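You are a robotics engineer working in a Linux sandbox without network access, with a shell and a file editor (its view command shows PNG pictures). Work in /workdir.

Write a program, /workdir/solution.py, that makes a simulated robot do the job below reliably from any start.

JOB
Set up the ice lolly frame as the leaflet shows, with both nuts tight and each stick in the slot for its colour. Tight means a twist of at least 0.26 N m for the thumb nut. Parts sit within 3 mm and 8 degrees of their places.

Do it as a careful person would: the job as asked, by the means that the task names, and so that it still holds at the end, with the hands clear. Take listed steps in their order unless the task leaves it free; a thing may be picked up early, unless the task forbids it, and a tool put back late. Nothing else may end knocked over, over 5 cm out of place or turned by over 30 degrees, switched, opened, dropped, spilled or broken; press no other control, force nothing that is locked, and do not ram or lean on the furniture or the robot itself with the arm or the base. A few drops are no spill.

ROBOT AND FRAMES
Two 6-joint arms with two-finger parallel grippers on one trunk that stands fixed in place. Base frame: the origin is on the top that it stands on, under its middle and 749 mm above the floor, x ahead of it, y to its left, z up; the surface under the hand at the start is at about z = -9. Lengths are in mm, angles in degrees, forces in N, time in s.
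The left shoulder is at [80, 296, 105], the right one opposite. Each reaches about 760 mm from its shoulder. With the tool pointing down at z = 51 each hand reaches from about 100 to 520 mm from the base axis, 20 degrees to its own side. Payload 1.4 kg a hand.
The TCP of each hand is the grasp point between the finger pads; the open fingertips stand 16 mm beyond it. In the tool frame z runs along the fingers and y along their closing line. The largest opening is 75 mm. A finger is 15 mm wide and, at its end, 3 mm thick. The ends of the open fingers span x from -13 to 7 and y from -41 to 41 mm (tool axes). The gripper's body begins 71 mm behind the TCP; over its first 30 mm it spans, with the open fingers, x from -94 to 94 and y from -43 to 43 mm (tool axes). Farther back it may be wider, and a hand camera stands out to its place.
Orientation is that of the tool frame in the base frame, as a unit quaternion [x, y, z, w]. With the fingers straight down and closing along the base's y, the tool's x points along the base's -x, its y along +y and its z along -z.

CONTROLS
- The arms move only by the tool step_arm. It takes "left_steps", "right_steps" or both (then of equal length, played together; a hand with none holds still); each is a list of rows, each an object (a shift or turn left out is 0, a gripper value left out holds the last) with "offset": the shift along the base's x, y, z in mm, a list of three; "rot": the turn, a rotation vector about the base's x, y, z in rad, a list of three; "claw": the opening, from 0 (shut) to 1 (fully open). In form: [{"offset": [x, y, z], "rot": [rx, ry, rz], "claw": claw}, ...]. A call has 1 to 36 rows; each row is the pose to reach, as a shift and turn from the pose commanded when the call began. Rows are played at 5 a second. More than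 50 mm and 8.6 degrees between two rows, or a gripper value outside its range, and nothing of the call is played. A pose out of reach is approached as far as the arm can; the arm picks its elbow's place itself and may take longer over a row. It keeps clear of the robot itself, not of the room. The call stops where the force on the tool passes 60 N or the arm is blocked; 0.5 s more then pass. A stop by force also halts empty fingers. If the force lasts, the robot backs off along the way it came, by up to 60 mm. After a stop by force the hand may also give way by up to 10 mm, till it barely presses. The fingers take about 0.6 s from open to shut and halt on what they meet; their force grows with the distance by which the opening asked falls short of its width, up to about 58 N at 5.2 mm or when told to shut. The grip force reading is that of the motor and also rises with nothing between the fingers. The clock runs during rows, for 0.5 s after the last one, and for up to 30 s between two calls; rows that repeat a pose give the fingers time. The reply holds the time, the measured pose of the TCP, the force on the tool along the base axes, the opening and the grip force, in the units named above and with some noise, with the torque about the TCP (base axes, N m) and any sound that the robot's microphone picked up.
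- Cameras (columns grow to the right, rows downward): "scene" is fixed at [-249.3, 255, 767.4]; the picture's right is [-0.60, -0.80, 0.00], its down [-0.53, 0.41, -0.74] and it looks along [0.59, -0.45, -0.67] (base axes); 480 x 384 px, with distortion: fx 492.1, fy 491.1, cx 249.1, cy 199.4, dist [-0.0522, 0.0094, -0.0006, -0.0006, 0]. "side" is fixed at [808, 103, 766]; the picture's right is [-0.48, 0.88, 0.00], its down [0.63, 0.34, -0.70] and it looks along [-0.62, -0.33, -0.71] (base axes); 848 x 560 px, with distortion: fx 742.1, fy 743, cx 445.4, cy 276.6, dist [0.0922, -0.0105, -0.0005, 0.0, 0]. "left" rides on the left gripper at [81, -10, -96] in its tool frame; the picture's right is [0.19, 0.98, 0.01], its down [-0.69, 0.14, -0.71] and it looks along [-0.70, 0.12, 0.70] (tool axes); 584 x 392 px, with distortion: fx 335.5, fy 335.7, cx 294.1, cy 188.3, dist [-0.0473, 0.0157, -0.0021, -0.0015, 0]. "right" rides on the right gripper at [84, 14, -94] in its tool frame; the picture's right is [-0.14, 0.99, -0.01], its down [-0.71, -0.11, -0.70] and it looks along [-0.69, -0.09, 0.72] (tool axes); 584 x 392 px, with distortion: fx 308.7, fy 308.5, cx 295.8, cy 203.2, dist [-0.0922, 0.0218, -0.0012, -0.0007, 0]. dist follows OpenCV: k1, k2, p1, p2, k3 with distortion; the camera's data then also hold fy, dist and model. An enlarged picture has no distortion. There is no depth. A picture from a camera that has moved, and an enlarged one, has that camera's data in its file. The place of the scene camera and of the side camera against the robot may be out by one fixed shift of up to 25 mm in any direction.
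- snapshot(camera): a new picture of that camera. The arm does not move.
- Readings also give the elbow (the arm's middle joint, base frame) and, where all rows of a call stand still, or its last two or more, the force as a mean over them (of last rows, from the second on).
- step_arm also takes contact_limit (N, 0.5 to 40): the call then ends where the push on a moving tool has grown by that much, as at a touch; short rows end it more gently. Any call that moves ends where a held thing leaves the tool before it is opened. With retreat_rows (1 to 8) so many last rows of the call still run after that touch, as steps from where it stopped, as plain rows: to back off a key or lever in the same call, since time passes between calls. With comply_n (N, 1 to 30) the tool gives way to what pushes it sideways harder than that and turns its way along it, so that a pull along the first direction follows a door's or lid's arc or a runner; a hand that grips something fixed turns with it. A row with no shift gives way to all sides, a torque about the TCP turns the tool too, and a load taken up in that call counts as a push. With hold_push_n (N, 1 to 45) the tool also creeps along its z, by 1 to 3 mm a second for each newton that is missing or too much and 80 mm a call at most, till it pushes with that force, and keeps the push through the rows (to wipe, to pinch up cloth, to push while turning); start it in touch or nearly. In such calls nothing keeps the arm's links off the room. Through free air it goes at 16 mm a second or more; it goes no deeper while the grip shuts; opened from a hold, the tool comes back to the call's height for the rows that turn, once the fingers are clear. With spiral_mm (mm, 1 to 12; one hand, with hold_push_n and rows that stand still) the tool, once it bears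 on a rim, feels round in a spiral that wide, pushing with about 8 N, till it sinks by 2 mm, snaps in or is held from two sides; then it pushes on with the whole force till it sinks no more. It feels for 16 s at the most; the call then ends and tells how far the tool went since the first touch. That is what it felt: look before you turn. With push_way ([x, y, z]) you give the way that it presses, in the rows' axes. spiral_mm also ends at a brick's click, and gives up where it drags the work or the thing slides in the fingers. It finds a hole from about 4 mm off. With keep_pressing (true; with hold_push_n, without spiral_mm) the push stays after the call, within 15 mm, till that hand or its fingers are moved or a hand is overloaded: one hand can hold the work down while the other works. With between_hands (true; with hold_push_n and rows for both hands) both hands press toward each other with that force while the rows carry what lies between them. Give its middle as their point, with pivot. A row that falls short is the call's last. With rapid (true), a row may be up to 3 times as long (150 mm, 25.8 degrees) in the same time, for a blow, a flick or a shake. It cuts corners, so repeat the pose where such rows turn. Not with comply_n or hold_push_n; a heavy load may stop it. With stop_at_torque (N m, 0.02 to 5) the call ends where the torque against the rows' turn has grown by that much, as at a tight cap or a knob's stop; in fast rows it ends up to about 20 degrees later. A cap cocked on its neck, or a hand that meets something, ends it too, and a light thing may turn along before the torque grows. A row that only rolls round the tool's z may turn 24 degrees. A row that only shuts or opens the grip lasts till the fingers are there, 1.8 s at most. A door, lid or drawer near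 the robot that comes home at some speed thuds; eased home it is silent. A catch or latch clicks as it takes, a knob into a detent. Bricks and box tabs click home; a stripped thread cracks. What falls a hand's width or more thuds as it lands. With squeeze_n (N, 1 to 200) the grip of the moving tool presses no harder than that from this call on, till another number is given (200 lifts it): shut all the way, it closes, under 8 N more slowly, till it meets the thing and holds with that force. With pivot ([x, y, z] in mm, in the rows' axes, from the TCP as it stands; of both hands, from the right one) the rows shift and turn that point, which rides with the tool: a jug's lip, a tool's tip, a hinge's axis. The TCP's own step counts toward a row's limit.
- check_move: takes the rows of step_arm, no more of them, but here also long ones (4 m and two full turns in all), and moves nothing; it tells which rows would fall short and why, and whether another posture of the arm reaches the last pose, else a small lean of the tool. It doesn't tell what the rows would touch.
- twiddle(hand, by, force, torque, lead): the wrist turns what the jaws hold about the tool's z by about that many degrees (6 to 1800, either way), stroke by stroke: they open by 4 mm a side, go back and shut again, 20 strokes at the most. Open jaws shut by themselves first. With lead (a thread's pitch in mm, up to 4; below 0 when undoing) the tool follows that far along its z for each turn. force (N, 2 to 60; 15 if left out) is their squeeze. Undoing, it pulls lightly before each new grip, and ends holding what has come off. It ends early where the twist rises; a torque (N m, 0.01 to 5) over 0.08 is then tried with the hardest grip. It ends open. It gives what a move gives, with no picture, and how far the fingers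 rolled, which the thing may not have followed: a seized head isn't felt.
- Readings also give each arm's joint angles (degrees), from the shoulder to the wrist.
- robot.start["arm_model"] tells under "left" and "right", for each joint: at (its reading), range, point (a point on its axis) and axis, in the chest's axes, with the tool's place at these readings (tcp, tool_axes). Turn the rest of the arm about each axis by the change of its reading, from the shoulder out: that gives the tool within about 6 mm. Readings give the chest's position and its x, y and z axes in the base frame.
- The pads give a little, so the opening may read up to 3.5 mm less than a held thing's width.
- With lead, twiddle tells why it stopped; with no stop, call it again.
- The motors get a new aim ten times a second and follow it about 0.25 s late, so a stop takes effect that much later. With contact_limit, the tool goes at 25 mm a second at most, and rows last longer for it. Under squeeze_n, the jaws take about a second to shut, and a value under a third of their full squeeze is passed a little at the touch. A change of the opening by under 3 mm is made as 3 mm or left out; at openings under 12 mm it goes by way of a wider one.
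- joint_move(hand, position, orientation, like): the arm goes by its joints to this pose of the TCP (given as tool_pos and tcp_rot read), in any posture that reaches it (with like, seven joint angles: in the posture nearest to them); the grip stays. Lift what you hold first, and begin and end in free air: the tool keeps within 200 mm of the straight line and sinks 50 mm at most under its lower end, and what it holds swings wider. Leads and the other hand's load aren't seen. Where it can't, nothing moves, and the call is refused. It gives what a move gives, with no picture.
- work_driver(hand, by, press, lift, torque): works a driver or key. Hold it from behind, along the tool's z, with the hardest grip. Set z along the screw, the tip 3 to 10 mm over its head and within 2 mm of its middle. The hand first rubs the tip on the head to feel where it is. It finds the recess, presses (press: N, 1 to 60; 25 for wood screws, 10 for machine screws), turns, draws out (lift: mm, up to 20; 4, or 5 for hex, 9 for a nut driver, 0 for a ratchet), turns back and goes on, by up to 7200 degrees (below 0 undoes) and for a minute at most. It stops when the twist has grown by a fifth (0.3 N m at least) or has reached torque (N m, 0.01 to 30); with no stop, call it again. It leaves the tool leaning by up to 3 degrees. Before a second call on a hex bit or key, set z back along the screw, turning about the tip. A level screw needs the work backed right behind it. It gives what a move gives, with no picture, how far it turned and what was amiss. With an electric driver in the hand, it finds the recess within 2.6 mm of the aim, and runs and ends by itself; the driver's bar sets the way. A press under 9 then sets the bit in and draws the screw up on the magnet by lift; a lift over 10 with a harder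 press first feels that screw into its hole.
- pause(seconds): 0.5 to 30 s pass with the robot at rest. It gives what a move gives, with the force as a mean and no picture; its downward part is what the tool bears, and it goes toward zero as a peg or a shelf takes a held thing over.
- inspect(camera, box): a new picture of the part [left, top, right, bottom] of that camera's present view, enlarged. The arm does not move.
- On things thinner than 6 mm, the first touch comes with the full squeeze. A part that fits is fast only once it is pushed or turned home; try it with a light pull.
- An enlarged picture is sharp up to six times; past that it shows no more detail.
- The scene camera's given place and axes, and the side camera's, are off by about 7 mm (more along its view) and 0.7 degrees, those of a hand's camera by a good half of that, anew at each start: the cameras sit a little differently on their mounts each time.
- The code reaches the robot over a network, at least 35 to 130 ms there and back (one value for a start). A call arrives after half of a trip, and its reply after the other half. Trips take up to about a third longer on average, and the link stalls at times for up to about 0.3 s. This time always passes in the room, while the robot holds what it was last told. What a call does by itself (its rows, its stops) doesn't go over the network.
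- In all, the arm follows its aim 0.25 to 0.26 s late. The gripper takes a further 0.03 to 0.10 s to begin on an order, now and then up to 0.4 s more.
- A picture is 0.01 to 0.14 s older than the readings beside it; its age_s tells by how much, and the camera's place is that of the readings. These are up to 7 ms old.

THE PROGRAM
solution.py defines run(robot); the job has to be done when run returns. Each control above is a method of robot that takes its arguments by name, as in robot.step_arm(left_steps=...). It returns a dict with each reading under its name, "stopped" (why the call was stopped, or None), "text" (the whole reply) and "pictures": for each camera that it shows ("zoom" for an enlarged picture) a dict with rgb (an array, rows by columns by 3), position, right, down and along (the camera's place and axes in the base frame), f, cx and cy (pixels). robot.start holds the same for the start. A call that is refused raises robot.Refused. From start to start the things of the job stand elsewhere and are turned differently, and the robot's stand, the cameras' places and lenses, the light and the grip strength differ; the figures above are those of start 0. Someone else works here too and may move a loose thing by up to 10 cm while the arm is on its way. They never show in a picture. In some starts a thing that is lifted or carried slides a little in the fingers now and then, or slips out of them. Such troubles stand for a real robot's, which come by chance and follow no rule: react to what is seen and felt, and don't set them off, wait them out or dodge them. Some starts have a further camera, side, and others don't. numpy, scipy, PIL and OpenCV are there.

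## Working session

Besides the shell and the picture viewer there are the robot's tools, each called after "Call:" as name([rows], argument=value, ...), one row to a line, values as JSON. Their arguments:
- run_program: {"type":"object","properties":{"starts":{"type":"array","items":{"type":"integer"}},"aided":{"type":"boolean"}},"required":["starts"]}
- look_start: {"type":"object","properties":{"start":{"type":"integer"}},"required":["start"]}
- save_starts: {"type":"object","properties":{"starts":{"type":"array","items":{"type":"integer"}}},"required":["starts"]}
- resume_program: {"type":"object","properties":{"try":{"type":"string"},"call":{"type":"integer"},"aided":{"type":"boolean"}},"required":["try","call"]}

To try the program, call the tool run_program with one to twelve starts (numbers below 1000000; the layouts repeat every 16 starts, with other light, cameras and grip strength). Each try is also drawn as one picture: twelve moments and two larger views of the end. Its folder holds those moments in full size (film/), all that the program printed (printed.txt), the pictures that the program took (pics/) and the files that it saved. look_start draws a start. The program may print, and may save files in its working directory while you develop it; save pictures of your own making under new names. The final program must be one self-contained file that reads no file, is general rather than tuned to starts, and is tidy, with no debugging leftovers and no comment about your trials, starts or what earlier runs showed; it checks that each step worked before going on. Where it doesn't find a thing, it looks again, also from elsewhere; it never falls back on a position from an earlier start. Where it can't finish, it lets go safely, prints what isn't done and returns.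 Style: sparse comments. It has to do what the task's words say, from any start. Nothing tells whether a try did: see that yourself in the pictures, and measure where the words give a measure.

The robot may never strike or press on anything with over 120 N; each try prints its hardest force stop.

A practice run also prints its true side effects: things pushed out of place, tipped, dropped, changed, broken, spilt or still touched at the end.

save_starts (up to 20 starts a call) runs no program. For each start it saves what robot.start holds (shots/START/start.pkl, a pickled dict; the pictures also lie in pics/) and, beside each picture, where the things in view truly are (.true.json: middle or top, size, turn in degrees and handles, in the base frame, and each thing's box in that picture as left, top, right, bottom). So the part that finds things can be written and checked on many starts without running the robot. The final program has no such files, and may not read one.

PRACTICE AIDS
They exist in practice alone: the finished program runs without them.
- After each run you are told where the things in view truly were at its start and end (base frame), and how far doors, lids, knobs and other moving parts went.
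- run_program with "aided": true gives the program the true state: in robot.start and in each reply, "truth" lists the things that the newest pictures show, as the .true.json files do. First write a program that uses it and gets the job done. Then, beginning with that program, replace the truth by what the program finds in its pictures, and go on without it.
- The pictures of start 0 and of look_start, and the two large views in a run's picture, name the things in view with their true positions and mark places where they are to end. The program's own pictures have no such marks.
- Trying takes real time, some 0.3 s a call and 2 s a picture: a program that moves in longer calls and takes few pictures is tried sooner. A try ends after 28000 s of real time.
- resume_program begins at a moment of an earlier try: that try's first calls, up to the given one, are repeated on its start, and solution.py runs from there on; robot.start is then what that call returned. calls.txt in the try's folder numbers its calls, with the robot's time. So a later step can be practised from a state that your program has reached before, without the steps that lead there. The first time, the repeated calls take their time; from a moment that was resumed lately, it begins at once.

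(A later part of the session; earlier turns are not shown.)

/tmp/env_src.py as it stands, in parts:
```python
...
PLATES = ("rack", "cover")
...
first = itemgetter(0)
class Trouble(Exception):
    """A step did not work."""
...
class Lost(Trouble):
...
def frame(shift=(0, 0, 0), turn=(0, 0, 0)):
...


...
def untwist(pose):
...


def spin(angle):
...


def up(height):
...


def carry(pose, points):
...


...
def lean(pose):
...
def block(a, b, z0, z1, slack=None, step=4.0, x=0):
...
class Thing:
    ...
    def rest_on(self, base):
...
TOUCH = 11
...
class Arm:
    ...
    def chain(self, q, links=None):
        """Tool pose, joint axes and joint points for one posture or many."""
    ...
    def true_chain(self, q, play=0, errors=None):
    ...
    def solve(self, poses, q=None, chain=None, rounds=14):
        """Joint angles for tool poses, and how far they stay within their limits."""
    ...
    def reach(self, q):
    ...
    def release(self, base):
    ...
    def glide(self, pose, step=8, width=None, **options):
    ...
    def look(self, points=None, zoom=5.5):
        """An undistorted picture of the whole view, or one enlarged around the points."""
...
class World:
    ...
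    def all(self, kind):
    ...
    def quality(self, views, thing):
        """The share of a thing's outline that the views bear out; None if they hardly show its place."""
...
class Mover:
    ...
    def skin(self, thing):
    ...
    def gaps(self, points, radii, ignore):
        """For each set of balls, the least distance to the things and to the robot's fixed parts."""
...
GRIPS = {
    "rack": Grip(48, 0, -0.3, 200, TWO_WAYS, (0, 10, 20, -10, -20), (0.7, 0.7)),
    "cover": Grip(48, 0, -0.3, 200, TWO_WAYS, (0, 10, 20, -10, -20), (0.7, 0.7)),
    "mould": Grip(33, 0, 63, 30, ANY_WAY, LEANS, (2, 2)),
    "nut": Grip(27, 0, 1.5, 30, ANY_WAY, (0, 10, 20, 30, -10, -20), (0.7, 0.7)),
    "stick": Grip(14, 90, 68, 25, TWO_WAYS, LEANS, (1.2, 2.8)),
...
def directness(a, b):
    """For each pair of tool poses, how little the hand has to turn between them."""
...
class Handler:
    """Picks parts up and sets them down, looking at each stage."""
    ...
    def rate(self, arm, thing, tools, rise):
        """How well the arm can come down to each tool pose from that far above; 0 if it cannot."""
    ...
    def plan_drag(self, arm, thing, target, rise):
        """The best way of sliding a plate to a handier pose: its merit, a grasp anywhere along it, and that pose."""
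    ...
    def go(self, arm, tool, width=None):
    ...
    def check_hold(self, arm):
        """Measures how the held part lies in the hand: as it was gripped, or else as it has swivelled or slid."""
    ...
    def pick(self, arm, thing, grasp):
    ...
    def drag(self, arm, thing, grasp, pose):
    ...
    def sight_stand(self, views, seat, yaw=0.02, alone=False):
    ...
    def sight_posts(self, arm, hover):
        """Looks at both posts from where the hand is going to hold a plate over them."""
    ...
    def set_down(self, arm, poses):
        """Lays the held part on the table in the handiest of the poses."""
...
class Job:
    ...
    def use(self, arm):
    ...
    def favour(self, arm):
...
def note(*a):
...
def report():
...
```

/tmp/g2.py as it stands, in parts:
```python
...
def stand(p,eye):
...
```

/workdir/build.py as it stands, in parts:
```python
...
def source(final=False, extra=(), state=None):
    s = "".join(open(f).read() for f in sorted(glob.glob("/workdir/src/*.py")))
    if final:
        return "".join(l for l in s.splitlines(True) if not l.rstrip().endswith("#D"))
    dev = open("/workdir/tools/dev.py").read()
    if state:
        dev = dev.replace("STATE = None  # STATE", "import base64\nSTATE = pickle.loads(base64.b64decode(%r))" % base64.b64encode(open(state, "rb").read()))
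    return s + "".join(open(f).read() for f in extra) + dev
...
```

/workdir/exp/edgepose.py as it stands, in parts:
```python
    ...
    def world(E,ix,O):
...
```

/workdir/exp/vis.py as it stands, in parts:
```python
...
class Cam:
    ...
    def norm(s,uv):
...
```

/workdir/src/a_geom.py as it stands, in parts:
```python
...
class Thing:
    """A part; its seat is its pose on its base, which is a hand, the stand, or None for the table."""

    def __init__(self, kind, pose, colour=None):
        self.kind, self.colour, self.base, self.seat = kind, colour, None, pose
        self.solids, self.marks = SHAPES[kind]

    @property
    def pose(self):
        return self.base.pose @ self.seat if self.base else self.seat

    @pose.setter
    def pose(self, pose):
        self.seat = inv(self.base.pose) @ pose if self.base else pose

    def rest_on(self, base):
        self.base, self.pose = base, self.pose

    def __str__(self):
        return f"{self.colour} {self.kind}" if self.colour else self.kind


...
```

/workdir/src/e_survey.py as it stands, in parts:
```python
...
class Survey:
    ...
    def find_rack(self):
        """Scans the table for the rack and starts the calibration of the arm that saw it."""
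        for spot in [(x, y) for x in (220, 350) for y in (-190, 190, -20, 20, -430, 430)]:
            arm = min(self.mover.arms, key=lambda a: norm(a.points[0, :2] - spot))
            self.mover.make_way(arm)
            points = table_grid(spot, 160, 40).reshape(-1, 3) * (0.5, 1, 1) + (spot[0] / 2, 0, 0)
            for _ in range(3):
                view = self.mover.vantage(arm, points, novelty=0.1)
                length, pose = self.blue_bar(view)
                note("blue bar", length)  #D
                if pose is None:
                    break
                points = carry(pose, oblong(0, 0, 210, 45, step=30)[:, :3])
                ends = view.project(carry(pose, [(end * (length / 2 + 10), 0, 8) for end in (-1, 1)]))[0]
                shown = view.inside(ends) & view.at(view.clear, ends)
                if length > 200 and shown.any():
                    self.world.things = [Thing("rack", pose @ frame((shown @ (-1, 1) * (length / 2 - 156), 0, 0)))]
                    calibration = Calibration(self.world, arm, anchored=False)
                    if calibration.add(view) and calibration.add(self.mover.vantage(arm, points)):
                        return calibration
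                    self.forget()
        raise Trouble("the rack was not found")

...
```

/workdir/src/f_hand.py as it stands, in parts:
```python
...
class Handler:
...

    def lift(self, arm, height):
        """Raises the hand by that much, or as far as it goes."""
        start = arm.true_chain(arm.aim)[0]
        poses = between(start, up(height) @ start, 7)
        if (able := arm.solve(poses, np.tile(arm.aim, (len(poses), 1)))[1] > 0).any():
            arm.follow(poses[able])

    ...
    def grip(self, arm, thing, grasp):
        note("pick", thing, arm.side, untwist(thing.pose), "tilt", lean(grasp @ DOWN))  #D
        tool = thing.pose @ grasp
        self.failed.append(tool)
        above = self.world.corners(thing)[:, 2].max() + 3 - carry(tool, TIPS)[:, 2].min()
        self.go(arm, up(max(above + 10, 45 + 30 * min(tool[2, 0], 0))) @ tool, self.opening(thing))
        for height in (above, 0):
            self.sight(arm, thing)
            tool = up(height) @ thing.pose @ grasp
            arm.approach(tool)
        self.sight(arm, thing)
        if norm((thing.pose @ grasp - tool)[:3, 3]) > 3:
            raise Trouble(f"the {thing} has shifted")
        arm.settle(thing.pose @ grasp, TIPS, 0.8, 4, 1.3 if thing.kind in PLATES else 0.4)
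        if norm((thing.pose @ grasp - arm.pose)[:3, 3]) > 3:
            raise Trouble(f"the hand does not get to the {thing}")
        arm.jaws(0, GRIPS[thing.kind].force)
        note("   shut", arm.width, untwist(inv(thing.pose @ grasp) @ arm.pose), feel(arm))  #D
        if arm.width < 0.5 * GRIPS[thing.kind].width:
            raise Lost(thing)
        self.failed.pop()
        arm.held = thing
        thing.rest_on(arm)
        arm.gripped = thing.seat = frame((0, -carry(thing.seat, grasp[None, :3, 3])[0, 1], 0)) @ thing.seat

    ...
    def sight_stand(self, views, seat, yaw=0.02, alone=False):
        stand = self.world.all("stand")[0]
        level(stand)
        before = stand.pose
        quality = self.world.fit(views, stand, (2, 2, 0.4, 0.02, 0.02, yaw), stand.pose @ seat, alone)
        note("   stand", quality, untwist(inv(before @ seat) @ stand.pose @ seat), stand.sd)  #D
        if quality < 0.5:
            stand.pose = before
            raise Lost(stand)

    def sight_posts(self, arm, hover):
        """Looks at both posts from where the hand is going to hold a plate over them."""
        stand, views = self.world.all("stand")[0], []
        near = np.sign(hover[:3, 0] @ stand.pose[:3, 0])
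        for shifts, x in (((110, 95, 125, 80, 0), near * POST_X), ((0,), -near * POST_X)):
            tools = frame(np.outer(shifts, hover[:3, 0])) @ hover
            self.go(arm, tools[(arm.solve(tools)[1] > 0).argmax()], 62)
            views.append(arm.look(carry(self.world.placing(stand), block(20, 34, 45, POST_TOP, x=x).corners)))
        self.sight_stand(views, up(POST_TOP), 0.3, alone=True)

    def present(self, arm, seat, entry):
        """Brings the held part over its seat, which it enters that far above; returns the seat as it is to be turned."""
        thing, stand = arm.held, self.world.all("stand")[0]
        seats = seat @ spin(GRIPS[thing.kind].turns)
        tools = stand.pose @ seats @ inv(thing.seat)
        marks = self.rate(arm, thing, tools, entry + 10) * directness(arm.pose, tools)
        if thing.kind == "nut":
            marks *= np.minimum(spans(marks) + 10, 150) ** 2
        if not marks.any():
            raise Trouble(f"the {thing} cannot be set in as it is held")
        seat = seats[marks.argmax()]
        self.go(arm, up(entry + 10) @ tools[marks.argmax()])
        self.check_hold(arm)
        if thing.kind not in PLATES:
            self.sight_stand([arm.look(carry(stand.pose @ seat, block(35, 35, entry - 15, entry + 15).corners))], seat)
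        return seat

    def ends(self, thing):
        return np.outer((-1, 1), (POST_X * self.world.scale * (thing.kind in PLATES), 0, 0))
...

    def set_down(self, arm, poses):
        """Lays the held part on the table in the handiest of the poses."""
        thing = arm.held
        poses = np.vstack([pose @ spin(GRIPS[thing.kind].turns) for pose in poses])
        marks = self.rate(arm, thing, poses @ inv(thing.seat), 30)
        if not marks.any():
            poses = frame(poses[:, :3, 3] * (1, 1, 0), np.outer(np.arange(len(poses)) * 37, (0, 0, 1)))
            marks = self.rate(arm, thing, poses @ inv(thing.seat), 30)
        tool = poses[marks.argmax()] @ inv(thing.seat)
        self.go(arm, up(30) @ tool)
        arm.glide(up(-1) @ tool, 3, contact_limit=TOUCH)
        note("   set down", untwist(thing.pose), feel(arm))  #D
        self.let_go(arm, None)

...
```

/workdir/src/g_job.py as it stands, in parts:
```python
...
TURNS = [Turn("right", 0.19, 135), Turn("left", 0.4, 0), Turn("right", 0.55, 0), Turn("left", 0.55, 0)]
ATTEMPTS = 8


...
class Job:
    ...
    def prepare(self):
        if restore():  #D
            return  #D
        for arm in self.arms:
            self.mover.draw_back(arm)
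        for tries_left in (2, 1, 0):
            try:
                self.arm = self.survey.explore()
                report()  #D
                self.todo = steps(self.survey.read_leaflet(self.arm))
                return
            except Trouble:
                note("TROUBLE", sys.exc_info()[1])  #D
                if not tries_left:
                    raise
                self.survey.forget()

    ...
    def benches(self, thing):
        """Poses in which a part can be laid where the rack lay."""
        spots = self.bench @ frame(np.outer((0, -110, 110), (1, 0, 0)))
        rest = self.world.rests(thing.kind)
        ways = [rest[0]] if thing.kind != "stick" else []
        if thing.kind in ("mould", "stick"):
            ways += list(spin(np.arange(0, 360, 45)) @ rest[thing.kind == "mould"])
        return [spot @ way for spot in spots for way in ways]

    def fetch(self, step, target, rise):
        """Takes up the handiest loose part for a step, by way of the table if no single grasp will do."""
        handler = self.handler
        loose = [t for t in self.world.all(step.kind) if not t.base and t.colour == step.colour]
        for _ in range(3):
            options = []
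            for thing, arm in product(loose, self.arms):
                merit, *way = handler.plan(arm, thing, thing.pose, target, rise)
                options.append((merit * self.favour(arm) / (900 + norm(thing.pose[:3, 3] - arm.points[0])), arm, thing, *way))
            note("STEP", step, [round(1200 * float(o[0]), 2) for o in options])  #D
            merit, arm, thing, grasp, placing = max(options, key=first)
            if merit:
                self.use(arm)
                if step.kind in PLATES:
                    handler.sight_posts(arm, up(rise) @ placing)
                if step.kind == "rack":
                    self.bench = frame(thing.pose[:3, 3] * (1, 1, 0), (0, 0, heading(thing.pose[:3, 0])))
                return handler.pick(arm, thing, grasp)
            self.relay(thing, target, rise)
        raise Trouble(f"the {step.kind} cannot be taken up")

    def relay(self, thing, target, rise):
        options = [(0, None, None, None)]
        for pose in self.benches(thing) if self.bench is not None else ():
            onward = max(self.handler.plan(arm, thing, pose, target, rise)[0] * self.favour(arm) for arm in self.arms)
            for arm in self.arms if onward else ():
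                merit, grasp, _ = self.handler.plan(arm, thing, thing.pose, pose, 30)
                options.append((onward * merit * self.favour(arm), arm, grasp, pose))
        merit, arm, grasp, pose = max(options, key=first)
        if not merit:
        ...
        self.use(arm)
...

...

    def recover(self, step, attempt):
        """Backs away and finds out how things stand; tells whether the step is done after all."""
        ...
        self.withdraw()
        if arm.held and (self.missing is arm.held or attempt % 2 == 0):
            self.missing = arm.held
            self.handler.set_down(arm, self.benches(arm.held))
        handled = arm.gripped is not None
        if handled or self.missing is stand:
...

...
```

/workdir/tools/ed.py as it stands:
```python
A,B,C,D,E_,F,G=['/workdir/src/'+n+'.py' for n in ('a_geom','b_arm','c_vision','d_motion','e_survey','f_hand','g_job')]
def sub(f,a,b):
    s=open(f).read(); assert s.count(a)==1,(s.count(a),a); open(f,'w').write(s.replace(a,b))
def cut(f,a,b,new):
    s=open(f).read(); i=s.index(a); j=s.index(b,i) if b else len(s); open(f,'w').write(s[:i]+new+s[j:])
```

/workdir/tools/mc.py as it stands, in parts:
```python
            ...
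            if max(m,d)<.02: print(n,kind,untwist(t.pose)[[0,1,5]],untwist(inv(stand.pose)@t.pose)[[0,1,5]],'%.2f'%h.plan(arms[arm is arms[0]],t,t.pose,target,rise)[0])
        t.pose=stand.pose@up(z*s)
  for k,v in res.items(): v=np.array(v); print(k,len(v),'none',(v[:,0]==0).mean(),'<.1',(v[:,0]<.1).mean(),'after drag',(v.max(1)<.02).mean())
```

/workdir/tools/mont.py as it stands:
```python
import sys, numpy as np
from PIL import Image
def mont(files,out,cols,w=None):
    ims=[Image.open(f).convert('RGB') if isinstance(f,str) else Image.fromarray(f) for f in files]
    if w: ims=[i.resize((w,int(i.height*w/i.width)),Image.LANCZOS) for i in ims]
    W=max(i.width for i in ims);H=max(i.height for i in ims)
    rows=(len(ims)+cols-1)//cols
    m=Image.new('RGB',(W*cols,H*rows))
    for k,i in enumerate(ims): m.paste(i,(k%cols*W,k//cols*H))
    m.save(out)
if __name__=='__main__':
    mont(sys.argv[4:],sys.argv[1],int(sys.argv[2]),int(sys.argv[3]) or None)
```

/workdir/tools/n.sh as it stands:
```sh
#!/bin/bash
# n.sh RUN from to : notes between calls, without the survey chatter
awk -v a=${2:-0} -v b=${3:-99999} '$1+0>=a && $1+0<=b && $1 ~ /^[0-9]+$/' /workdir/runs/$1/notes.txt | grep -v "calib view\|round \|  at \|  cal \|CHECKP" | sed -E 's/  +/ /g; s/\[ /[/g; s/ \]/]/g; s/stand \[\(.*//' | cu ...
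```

```bash
cd /workdir && export OMP_NUM_THREADS=1 && sed -i 's/^        t.pose=stand.pose@up(z\*s)$/        t.pose=stand.pose@up(z*s)\n        for m,x in zip(world.all("mould"),PLACES): m.pose=stand.pose@frame((x*s,0,14*s))/' tools/mc.py && for r in 018_start{0,1,4,7,8,11,12} 020_start{22,25,26,27,29,30}; do echo $r $(awk '/STEP Step\(kind=.stick/{s=1} s&&$2=="stand"{printf "%s:%s ",$1,$3}' runs/$r/notes.txt); done; tools/n.sh 020_start25 973 1040 150 | grep -v "sight\|TRUE\|stopped\|settle"
```

```text
018_start0 875:0.75 898:0.84 929:0.84 954:0.91 978:0.94 1002:0.75
018_start1 567:0.96 608:0.80 630:0.83 655:0.84 677:0.88 699:0.83
018_start4 571:0.57 602:0.75 629:0.82 670:0.91 694:0.81 715:0.71
018_start7 581:0.86 604:0.75 627:0.76 650:0.81 674:0.88 697:0.85
018_start8 559:0.68 582:0.83 617:0.85 656:0.90 680:0.87 701:0.72
018_start11 547:0.90 571:0.89 594:0.87 618:0.89 642:0.84 686:0.78
018_start12 537:0.84 574:0.86 597:0.83 619:0.87 641:0.83 665:0.97
020_start22 355:0.73 380:0.76 432:0.50 448:0.50 569:0.94
020_start25 891:0.73 987:0.78 1044:0.86 1067:0.82 1093:0.81
020_start26 600:0.71 697:0.74 722:0.88
020_start27 548:0.91 576:0.78 605:0.76 723:0.75
020_start29 713:0 729:0 819:0.83 842:0.85 877:0.95 917:0.91 943:0.82
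020_start30 634:0.88
973 STEP Step(kind='stick', colour='yellow', x=np.float64(-21.0), z=39, entry=101) [0.0, 0.55, 0.0, 0.57]
973 pick yellow stick right [402.38 -388.83 5.69 -0.33 -0.13 90.66] tilt 20.00
982 shut 12.90 [0.62 0.22 0.39 -0.06 0.02 -0.53] [0.08 -0.14 0.1 0. 0.01 0.01]
984 hold yellow stick 12.90 [0.91 0.89] [-0.19 0.09 -0.03 -0.23 0.64 -0.21] 
986 hold yellow stick 12.90 [0.8 0.77] [-0.32 -0.08 -0.39 -0.12 2.8 -0.81] 
987 stand 0.78 [1.16 -0.28 0.53 -0. 0. 0.] [0.09 0.28 0.31 0.02 0.02 0.02]
987 attempt 0
989 hold yellow stick 12.90 [0.79 0.77] [-0.76 0.44 0.1 -0.38 -0.13 -0.39] 
993 hold yellow stick 12.90 [0.85 0.84] [-0.5 -0.07 -0.23 -0.03 1.3 -0.54] 
993 entered [0.05 2.57 -0.56 0.05 2.57 -0.56] [-1.7 -0.8 -0.8 0.03 0.02 0.02]
993 attempt 1
995 hold yellow stick 12.50 [0.8 0.79] [-0.54 0.14 -0.32 -0.09 2.28 -0.92] 
1000 hold yellow stick 12.50 [0.87 0.84] [-0.32 -0.27 -0.19 -0.08 2.74 -0.63] 
1000 entered [-1.46 1.49 -0.75 -1.46 1.49 -0.75] [-1.8 -2. -1.2 -0.01 0.05 0.02]
1000 attempt 2
1002 hold yellow stick 12.50 [0.81 0.76] [-0.09 0.17 -0.53 -0.04 3.4 -0.69] 
1007 hold yellow stick 12.50 [0.86 0.83] [-0.93 0.05 -0.37 -0.5 -1.98 -0.75] 
1007 entered [-0.86 -5.98 -0.5 -0.86 -5.98 -0.5] [-3.1 -0.4 0. -0.04 0.06 0.03]
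1007 attempt 3
1009 hold yellow stick 12.50 [0.78 0.77] [-0.43 -0.13 -0.24 -0.29 1.67 -0.58] 
1014 hold yellow stick 12.50 [0.86 0.81] [-0.65 0.44 0.27 -0.29 0.29 -0.26] 
1014 entered [1.5 -0.54 -0.47 1.5 -0.54 -0.47] [-2.4 -2.2 -3.4 0.02 0. 0.01]
1014 attempt 4
1016 hold yellow stick 12.50 [0.81 0.78] [-0.47 -0.12 -0.31 -0.28 2.45 -0.69] 
1022 hold yellow stick 12.50 [0.87 0.83] [-1.04 0.36 -0.06 -0.29 0.24 -0.48] 
1022 entered [0.15 -2.93 -0.32 0.15 -2.93 -0.32] [-2.9 -1.5 -1.4 0. -0.02 0.04]
1022 attempt 5
1024 hold yellow stick 12.50 [0.83 0.79] [-0.65 0.05 -0.1 -0.4 1.06 -0.32] 
1028 hold yellow stick 12.50 [0.87 0.84] [-0.99 -0.03 -0.44 -0.54 -2.16 -0.73] 
1028 entered [-0.86 -3.67 -0.86 -0.86 -3.67 -0.86] [-1.2 -0.8 0.5 0.01 0.07 -0.01]
1028 TROUBLE Trouble the yellow stick does not go in
```

```bash
cd /workdir && python3 tools/show.py 020_start22:432 020_start29:713 018_start4:571 020_start25:987,989,993
```

```text
(no output)
```

View /tmp/a.png

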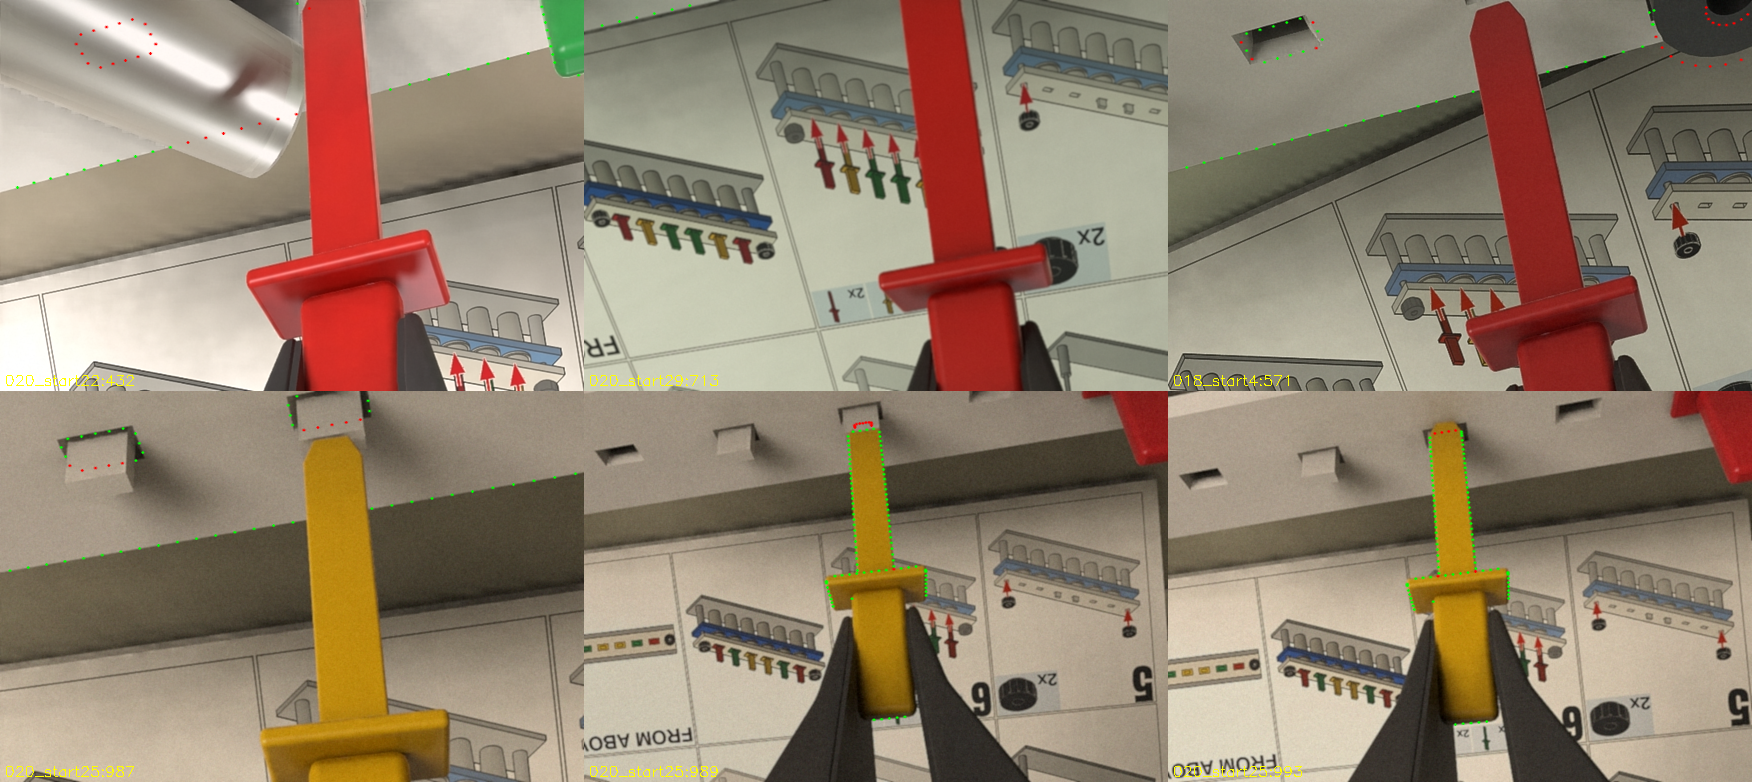

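```bash
cd /workdir && grep " tighten \| stroke " runs/020_start25/notes.txt | sed -E 's/  +/ /g; s/\[ /[/g; s/ \]/]/g' | awk '/stroke/{s=$0; next} {if(s){print s; s=""}; print}' | cut -c1-110 | tail -62
```

```text
716 tighten 21.00 12.06 [0.6 4.8 21.2 -0.01 0.37 0.32] -81.47 2.96
718 tighten 24.00 12.22 [-3.1 2.3 19.7 -0.2 0.13 0.26] -81.63 2.94
720 tighten 27.00 12.68 [-4.4 1.2 20.6 0.12 -0.02 0.36] -81.43 3.12
722 tighten 30.00 12.96 [-0.1 2.1 22.7 0.13 0.51 0.34] -81.68 3.10
724 tighten 33.00 12.82 [0.3 3.8 22.8 -0.03 0.32 0.31] -81.56 2.97
726 tighten 36.00 12.66 [-2.7 1.8 19.4 0.1 -0.04 0.34] -81.50 2.84
728 tighten 39.00 13.18 [0.6 4.7 23.5 -0.11 0.2 0.37] -81.44 3.53
730 tighten 42.00 12.88 [1.6 2.7 23.3 0.02 0.33 0.38] -81.40 3.01
732 tighten 45.00 12.62 [1.8 4. 23.1 -0.02 0.3 0.42] -81.34 3.51
734 tighten 48.00 12.40 [-1.6 0.8 20. 0.39 -0.19 0.46] -81.30 3.18
747 stroke 7.54 4.10 True 24.30 [2.8 0.8 2.9 -0.12 -0.23 -0.14]
749 tighten 0.00 4.00 [2.6 0.8 11. 0.08 0.52 -0.13] -81.30 0.44
750 tighten 3.00 6.20 [1.8 1.3 17.2 0.34 0.73 0.19] -81.30 1.48
751 tighten 6.00 7.16 [-0.3 1.8 16.1 0.3 0.61 0.2] -81.30 1.99
752 tighten 9.00 8.34 [-3.2 2.2 17.7 0.13 -0.17 0.34] -81.30 2.19
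754 tighten 12.00 9.20 [-1.3 3.2 17.9 0.28 0.24 0.26] -82.31 2.21
756 tighten 15.00 10.02 [0.5 2.5 21. 0.37 0.63 0.31] -81.92 2.20
758 tighten 18.00 10.22 [0.7 2.4 22.2 0.49 0.57 0.3] -81.85 2.31
760 tighten 21.00 10.18 [1.1 4.6 21.3 -0.06 0.58 0.34] -81.82 2.28
762 tighten 24.00 10.32 [0.8 3.4 22.3 0.42 0.51 0.33] -81.86 2.30
764 tighten 27.00 10.26 [-0.1 4.1 21. 0.23 0.62 0.32] -81.75 2.28
766 tighten 30.00 10.46 [-0.8 4.9 21.3 0.14 -0.02 0.45] -81.85 2.47
768 tighten 33.00 10.60 [0.6 5.7 21.6 -0.04 0.13 0.47] -81.76 2.45
770 tighten 36.00 10.68 [0.4 5.3 21.9 0.04 0.17 0.41] -81.85 2.66
772 tighten 39.00 10.70 [1.8 4.4 21.8 0.1 0.18 0.48] -81.82 3.04
774 tighten 42.00 10.74 [0. 5.8 22.3 -0.12 0.02 0.52] -81.83 2.52
776 tighten 45.00 10.68 [1.6 5.3 23.1 -0.07 0.44 0.59] -81.89 2.75
787 stroke 123.47 3.29 True 24.30 [-2.7 0.9 -0.2 -0.1 0.08 -0.09]
789 tighten 0.00 3.78 [6.1 0.4 10.5 -0.38 0.33 -0.01] -81.89 0.53
790 tighten 3.00 6.08 [4.7 0.5 14.1 -0.43 0.34 0.17] -81.89 0.82
791 tighten 6.00 7.66 [2.1 0.7 17.2 -0.47 0.4 0.21] -81.89 1.26
793 tighten 9.00 8.62 [4.2 -0.5 21.6 -0.42 0.48 0.21] -82.58 1.42
795 tighten 12.00 8.70 [6. 0.2 21.6 -0.5 0.5 0.18] -82.79 1.47
796 tighten 15.00 8.78 [5.2 -0.1 21.6 -0.46 0.51 0.23] -82.79 1.73
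798 tighten 18.00 8.86 [5.9 -0.1 20.6 -0.42 0.46 0.24] -83.02 1.38
800 tighten 21.00 9.14 [4.7 0.3 22.7 -0.54 0.53 0.29] -83.17 1.84
802 tighten 24.00 9.00 [3.2 1.2 21.6 -0.65 0.52 0.29] -82.83 1.59
804 tighten 27.00 9.08 [5. -2.8 20.7 0.11 0.65 0.36] -82.91 1.55
806 tighten 30.00 9.34 [3.8 -1.1 19.2 -0.25 0.56 0.27] -82.37 1.70
808 tighten 33.00 9.90 [4.3 -1.9 21.2 -0.21 0.63 0.3] -82.03 1.96
810 tighten 36.00 10.06 [4.4 -2.8 22.8 -0.25 0.69 0.27] -81.77 2.12
812 tighten 39.00 9.90 [3.5 -2.1 22.5 -0.34 0.57 0.27] -81.74 2.08
814 tighten 42.00 9.80 [2.3 -1.7 22.3 -0.27 0.32 0.3] -81.76 2.04
816 tighten 45.00 9.74 [2.9 -2.8 21.5 -0.26 0.61 0.33] -81.84 2.01
818 tighten 48.00 9.84 [-0.6 -2.7 17.3 -0.18 0.26 0.31] -81.76 2.07
820 tighten 51.00 10.78 [1.6 -2.1 20.4 -0.31 0.3 0.35] -81.90 2.33
822 tighten 54.00 11.10 [2.6 -5.2 22.7 -0.02 0.43 0.37] -81.88 2.59
824 tighten 57.00 10.96 [0. -2.3 22. -0.34 0.27 0.47] -81.69 2.17
826 tighten 60.00 10.96 [3.2 -2.7 20.6 -0.17 0.69 0.44] -81.85 2.33
828 tighten 63.00 11.24 [1.2 -2.1 22.5 -0.37 0.31 0.37] -81.64 3.10
830 tighten 66.00 11.14 [1. -3.5 22.4 0. 0.28 0.49] -81.89 2.57
832 tighten 69.00 11.06 [-4.8 -2. 19.5 -0.36 -0.63 0.36] -81.75 2.24
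834 tighten 72.00 11.56 [1.8 -4.1 22.9 -0.04 0.62 0.44] -81.63 3.01
836 tighten 75.00 11.38 [1.5 -5.5 22.9 0. 0.53 0.42] -81.54 3.29
838 tighten 78.00 11.20 [-5.2 -4.4 20.7 -0.14 -0.56 0.48] -81.46 2.97
840 tighten 81.00 11.46 [1.8 -5.1 23.6 0. 0.73 0.59] -81.58 3.66
842 tighten 84.00 11.14 [1.1 -5. 23.6 -0.03 0.84 0.73] -81.58 3.34
854 stroke 2.91 -0.46 True 25.10 [3.4 5.4 3.2 -0.18 0.15 -0.26]
856 tighten 0.00 3.88 [-0.1 0.9 6.1 -0.45 0.41 -0.24] -81.58 0.58
857 tighten 3.00 7.06 [-2.7 -2.1 10.8 -0.16 0.37 0.21] -81.58 2.06
859 tighten 6.00 9.30 [-4. -2.3 15.5 -0.19 0.31 0.55] -81.94 2.68
861 tighten 9.00 10.60 [-3.6 0.8 16.1 -0.61 0.24 0.71] -82.22 2.52
```

```bash
cd /workdir && export OMP_NUM_THREADS=1 && cat > /tmp/e2.py <<'E'
import sys; sys.path.append('/workdir/tools')
from ed import *
sub(A,'''    """A part; its seat is its pose on its base, which is a hand, the stand, or None for the table."""

    def __init__(self, kind, pose, colour=None):
        self.kind, self.colour, self.base, self.seat = kind, colour, None, pose
''','''    """A part. Its seat is its pose on its base: a hand, the stand, or None for the table. Its source is where it was gripped."""

    def __init__(self, kind, pose, colour=None):
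        self.kind, self.colour, self.base, self.seat, self.source = kind, colour, None, pose, pose
''')
sub(F,'''        arm.held = thing
        thing.rest_on(arm)''','''        arm.held, thing.source = thing, thing.pose
        thing.rest_on(arm)''')
sub(F,'''        if quality < 0.5:
            stand.pose = before
            raise Lost(stand)
''','''        if quality < 0.5:
            stand.pose = before
            if self.world.quality(views, stand) is not None:
                raise Lost(stand)
''')
cut(F,'''        seat = seats[marks.argmax()]''','''        return seat

    def ends''','''        seat, hover = seats[marks.argmax()], up(entry + 10) @ tools[marks.argmax()]
        self.go_near(arm, hover, (60 * hover[2, 0] + 10, 10, 0) if thing.kind == "stick" else (0,))
        self.check_hold(arm)
        if thing.kind not in PLATES:
            self.sight_stand([arm.look(carry(stand.pose @ seat, block(35, 35, entry - 15, entry + 15).corners))], seat)
            arm.glide(stand.pose @ seat @ up(entry + 10) @ inv(thing.seat))
''')
sub(F,'''    def lift(self, arm, height):''','''    def go_near(self, arm, tool, shifts, width=None):
        """Goes to a tool pose, drawn back toward the camera's side by the first of the shifts that is within reach."""
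        tools = frame(np.outer(shifts, tool[:3, 0] * (1, 1, 0))) @ tool
        self.go(arm, tools[(arm.solve(tools)[1] > 0.4).argmax()], width)

    def lift(self, arm, height):''')
sub(F,'''            tools = frame(np.outer(shifts, hover[:3, 0])) @ hover
            self.go(arm, tools[(arm.solve(tools)[1] > 0).argmax()], 62)
''','''            self.go_near(arm, hover, shifts, 62)
''')
cut(F,'''    def set_down(''','''        note("   set down"''','''    def set_down(self, arm, poses):
        """Lays the held part down in the first of the poses that the hand can well reach."""
        thing = arm.held
        tools = np.vstack([pose @ spin(GRIPS[thing.kind].turns) for pose in poses]) @ inv(thing.seat)
        marks = self.rate(arm, thing, tools, 45) * directness(arm.pose, tools)
        tool = tools[(marks > 0.6 * marks.max()).argmax()]
        self.go(arm, up(45) @ tool)
        arm.glide(up(-1) @ tool, 3, contact_limit=TOUCH)
''')
sub(G,'''                report()  #D
''','''                report()  #D
                self.bench = self.world.all("rack")[0].pose
''')
cut(G,'''        """Poses in which a part can be laid''','''    def fetch''','''        """Free poses in which a part can be laid where the rack lay at first."""
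        rests = self.world.rests(thing.kind)
        ways = [rests[0]] if thing.kind != "stick" else []
        if thing.kind in ("mould", "stick"):
            ways += list(spin(np.arange(0, 360, 45)) @ rests[thing.kind == "mould"])
        poses = np.array([self.bench @ frame((x, 0, 0)) @ way for x in (0, -110, 110) for way in ways])
        return poses[self.mover.gaps(carry(poses, self.mover.skin(thing)), 0, [thing]) > 5]

''')
cut(G,'''            if merit:
                self.use(arm)''','''        raise Trouble(f"the {step.kind} cannot be taken up")''','''            if step.kind in PLATES and merit < HANDY and tries_left and self.drag(thing, target, rise, 2 * merit):
                continue
            if merit:
                self.use(arm)
                if step.kind in PLATES:
                    handler.sight_posts(arm, up(rise) @ placing)
                return handler.pick(arm, thing, grasp)
            self.relay(thing, target, rise)
''')
sub(G,'''        for _ in range(3):
            options = []''','''        for tries_left in (2, 1, 0):
            options = []''')
sub(G,'''merit * self.favour(arm) / (900 + norm(thing.pose[:3, 3] - arm.points[0])), arm''','''merit * self.favour(arm) * (1.2 - norm(thing.pose[:3, 3] - arm.points[0]) / 1500), arm''')
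sub(G,'''[round(1200 * float(o[0]), 2)''','''[round(float(o[0]), 2)''')
sub(G,'''    def relay(self, thing, target, rise):
        options = [(0, None, None, None)]
        for pose in self.benches(thing) if self.bench is not None else ():''','''    def drag(self, thing, target, rise, least):
        """Slides a plate to where it is handier, if there is such a place."""
        for arm in sorted(self.arms, key=self.favour, reverse=True):
            merit, grasp, pose = self.handler.plan_drag(arm, thing, target, rise)
            if merit * self.favour(arm) > least:
                note("NUDGE", merit, untwist(inv(thing.pose) @ pose), grasp[0, 3])  #D
                self.use(arm)
                self.handler.drag(arm, thing, grasp, pose)
                return True
        return False

    def relay(self, thing, target, rise):
        options = [(0, None, None, None)]
        for pose in self.benches(thing):''')
sub(G,'''ATTEMPTS = 8''','''ATTEMPTS = 8
HANDY = 0.12''')
sub(G,'''        if arm.held and (self.missing is arm.held or attempt % 2 == 0):
            self.missing = arm.held
            self.handler.set_down(arm, self.benches(arm.held))
''','''        if arm.held and (self.missing is arm.held or attempt % (2 if arm.held.kind in PLATES else 3) == 0):
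            self.missing = arm.held
            self.put_back(arm)
''')
sub(G,'''                    self.handler.set_down(arm, self.benches(arm.held))
''','''                    self.put_back(arm)
''')
sub(G,'''    def recover(self''','''    def put_back(self, arm):
        source, benches = arm.held.source, self.benches(arm.held)
        self.handler.set_down(arm, [source, *benches] if lean(source) < 3 else [*benches, source])

    def recover(self''')
E
python3 /tmp/e2.py && python3 tools/lint.py; cat > exp/platedrop.py <<'E'


# ---- practice only: let the rack fall on purpose, to exercise the recovery
DROP = dict(left=None, count=0, rng=np.random.default_rng())
_arm_run, _pick, _do = Arm.run, Handler.pick, Job.do


def _pick2(self, arm, thing, grasp):
    DROP["left"] = None
    if DROP["count"] < 2:
        DROP["left"] = DROP["rng"].uniform(0.15, 0.95) * (100 + norm((thing.pose - self.world.all("stand")[0].pose)[:2, 3]))
        DROP["count"] += 1
    return _pick(self, arm, thing, grasp)


def _run2(self, path, width=None, **options):
    path = np.atleast_2d(path)
    if self.held and DROP["left"] is not None and not options:
        way = np.cumsum(norm(np.diff(self.chain(np.vstack([self.aim, path]))[0][:, :3, 3], axis=0), axis=1))
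        if way[-1] > DROP["left"]:
            k = int((way > DROP["left"]).argmax())
            path = np.vstack([path[:k + 2]] + [path[:k + 2][-1]] * 6)
            DROP["left"], thing = None, self.held
            note("DROP", thing, self.true_chain(path[k])[0][:3, 3])
            _arm_run(self, path, np.array([0] * k + [self.width + 12] * (len(path) - k), float))
            self.robot.pause(seconds=2)
            self.release(None)
            r = self.robot.snapshot(camera="scene")
            note("   LIES", [(t["centre"], t["yaw"], t["tilt"], t["foot_top_z"]) for t in r.get("truth", []) if t["name"].endswith(str(thing))])
            raise Lost(thing)
        DROP["left"] -= way[-1]
    return _arm_run(self, path, width, **options)


def _do2(self, step):
    if getattr(step, "kind", "") == "rack":
        _do(self, step)


Arm.run, Handler.pick, Job.do = _run2, _pick2, _do2
E
python3 build.py exp/platedrop.py
```

```text
never used []
unknown attrs []
1822 lines; long: [910, 1479, 1487, 1694]
```

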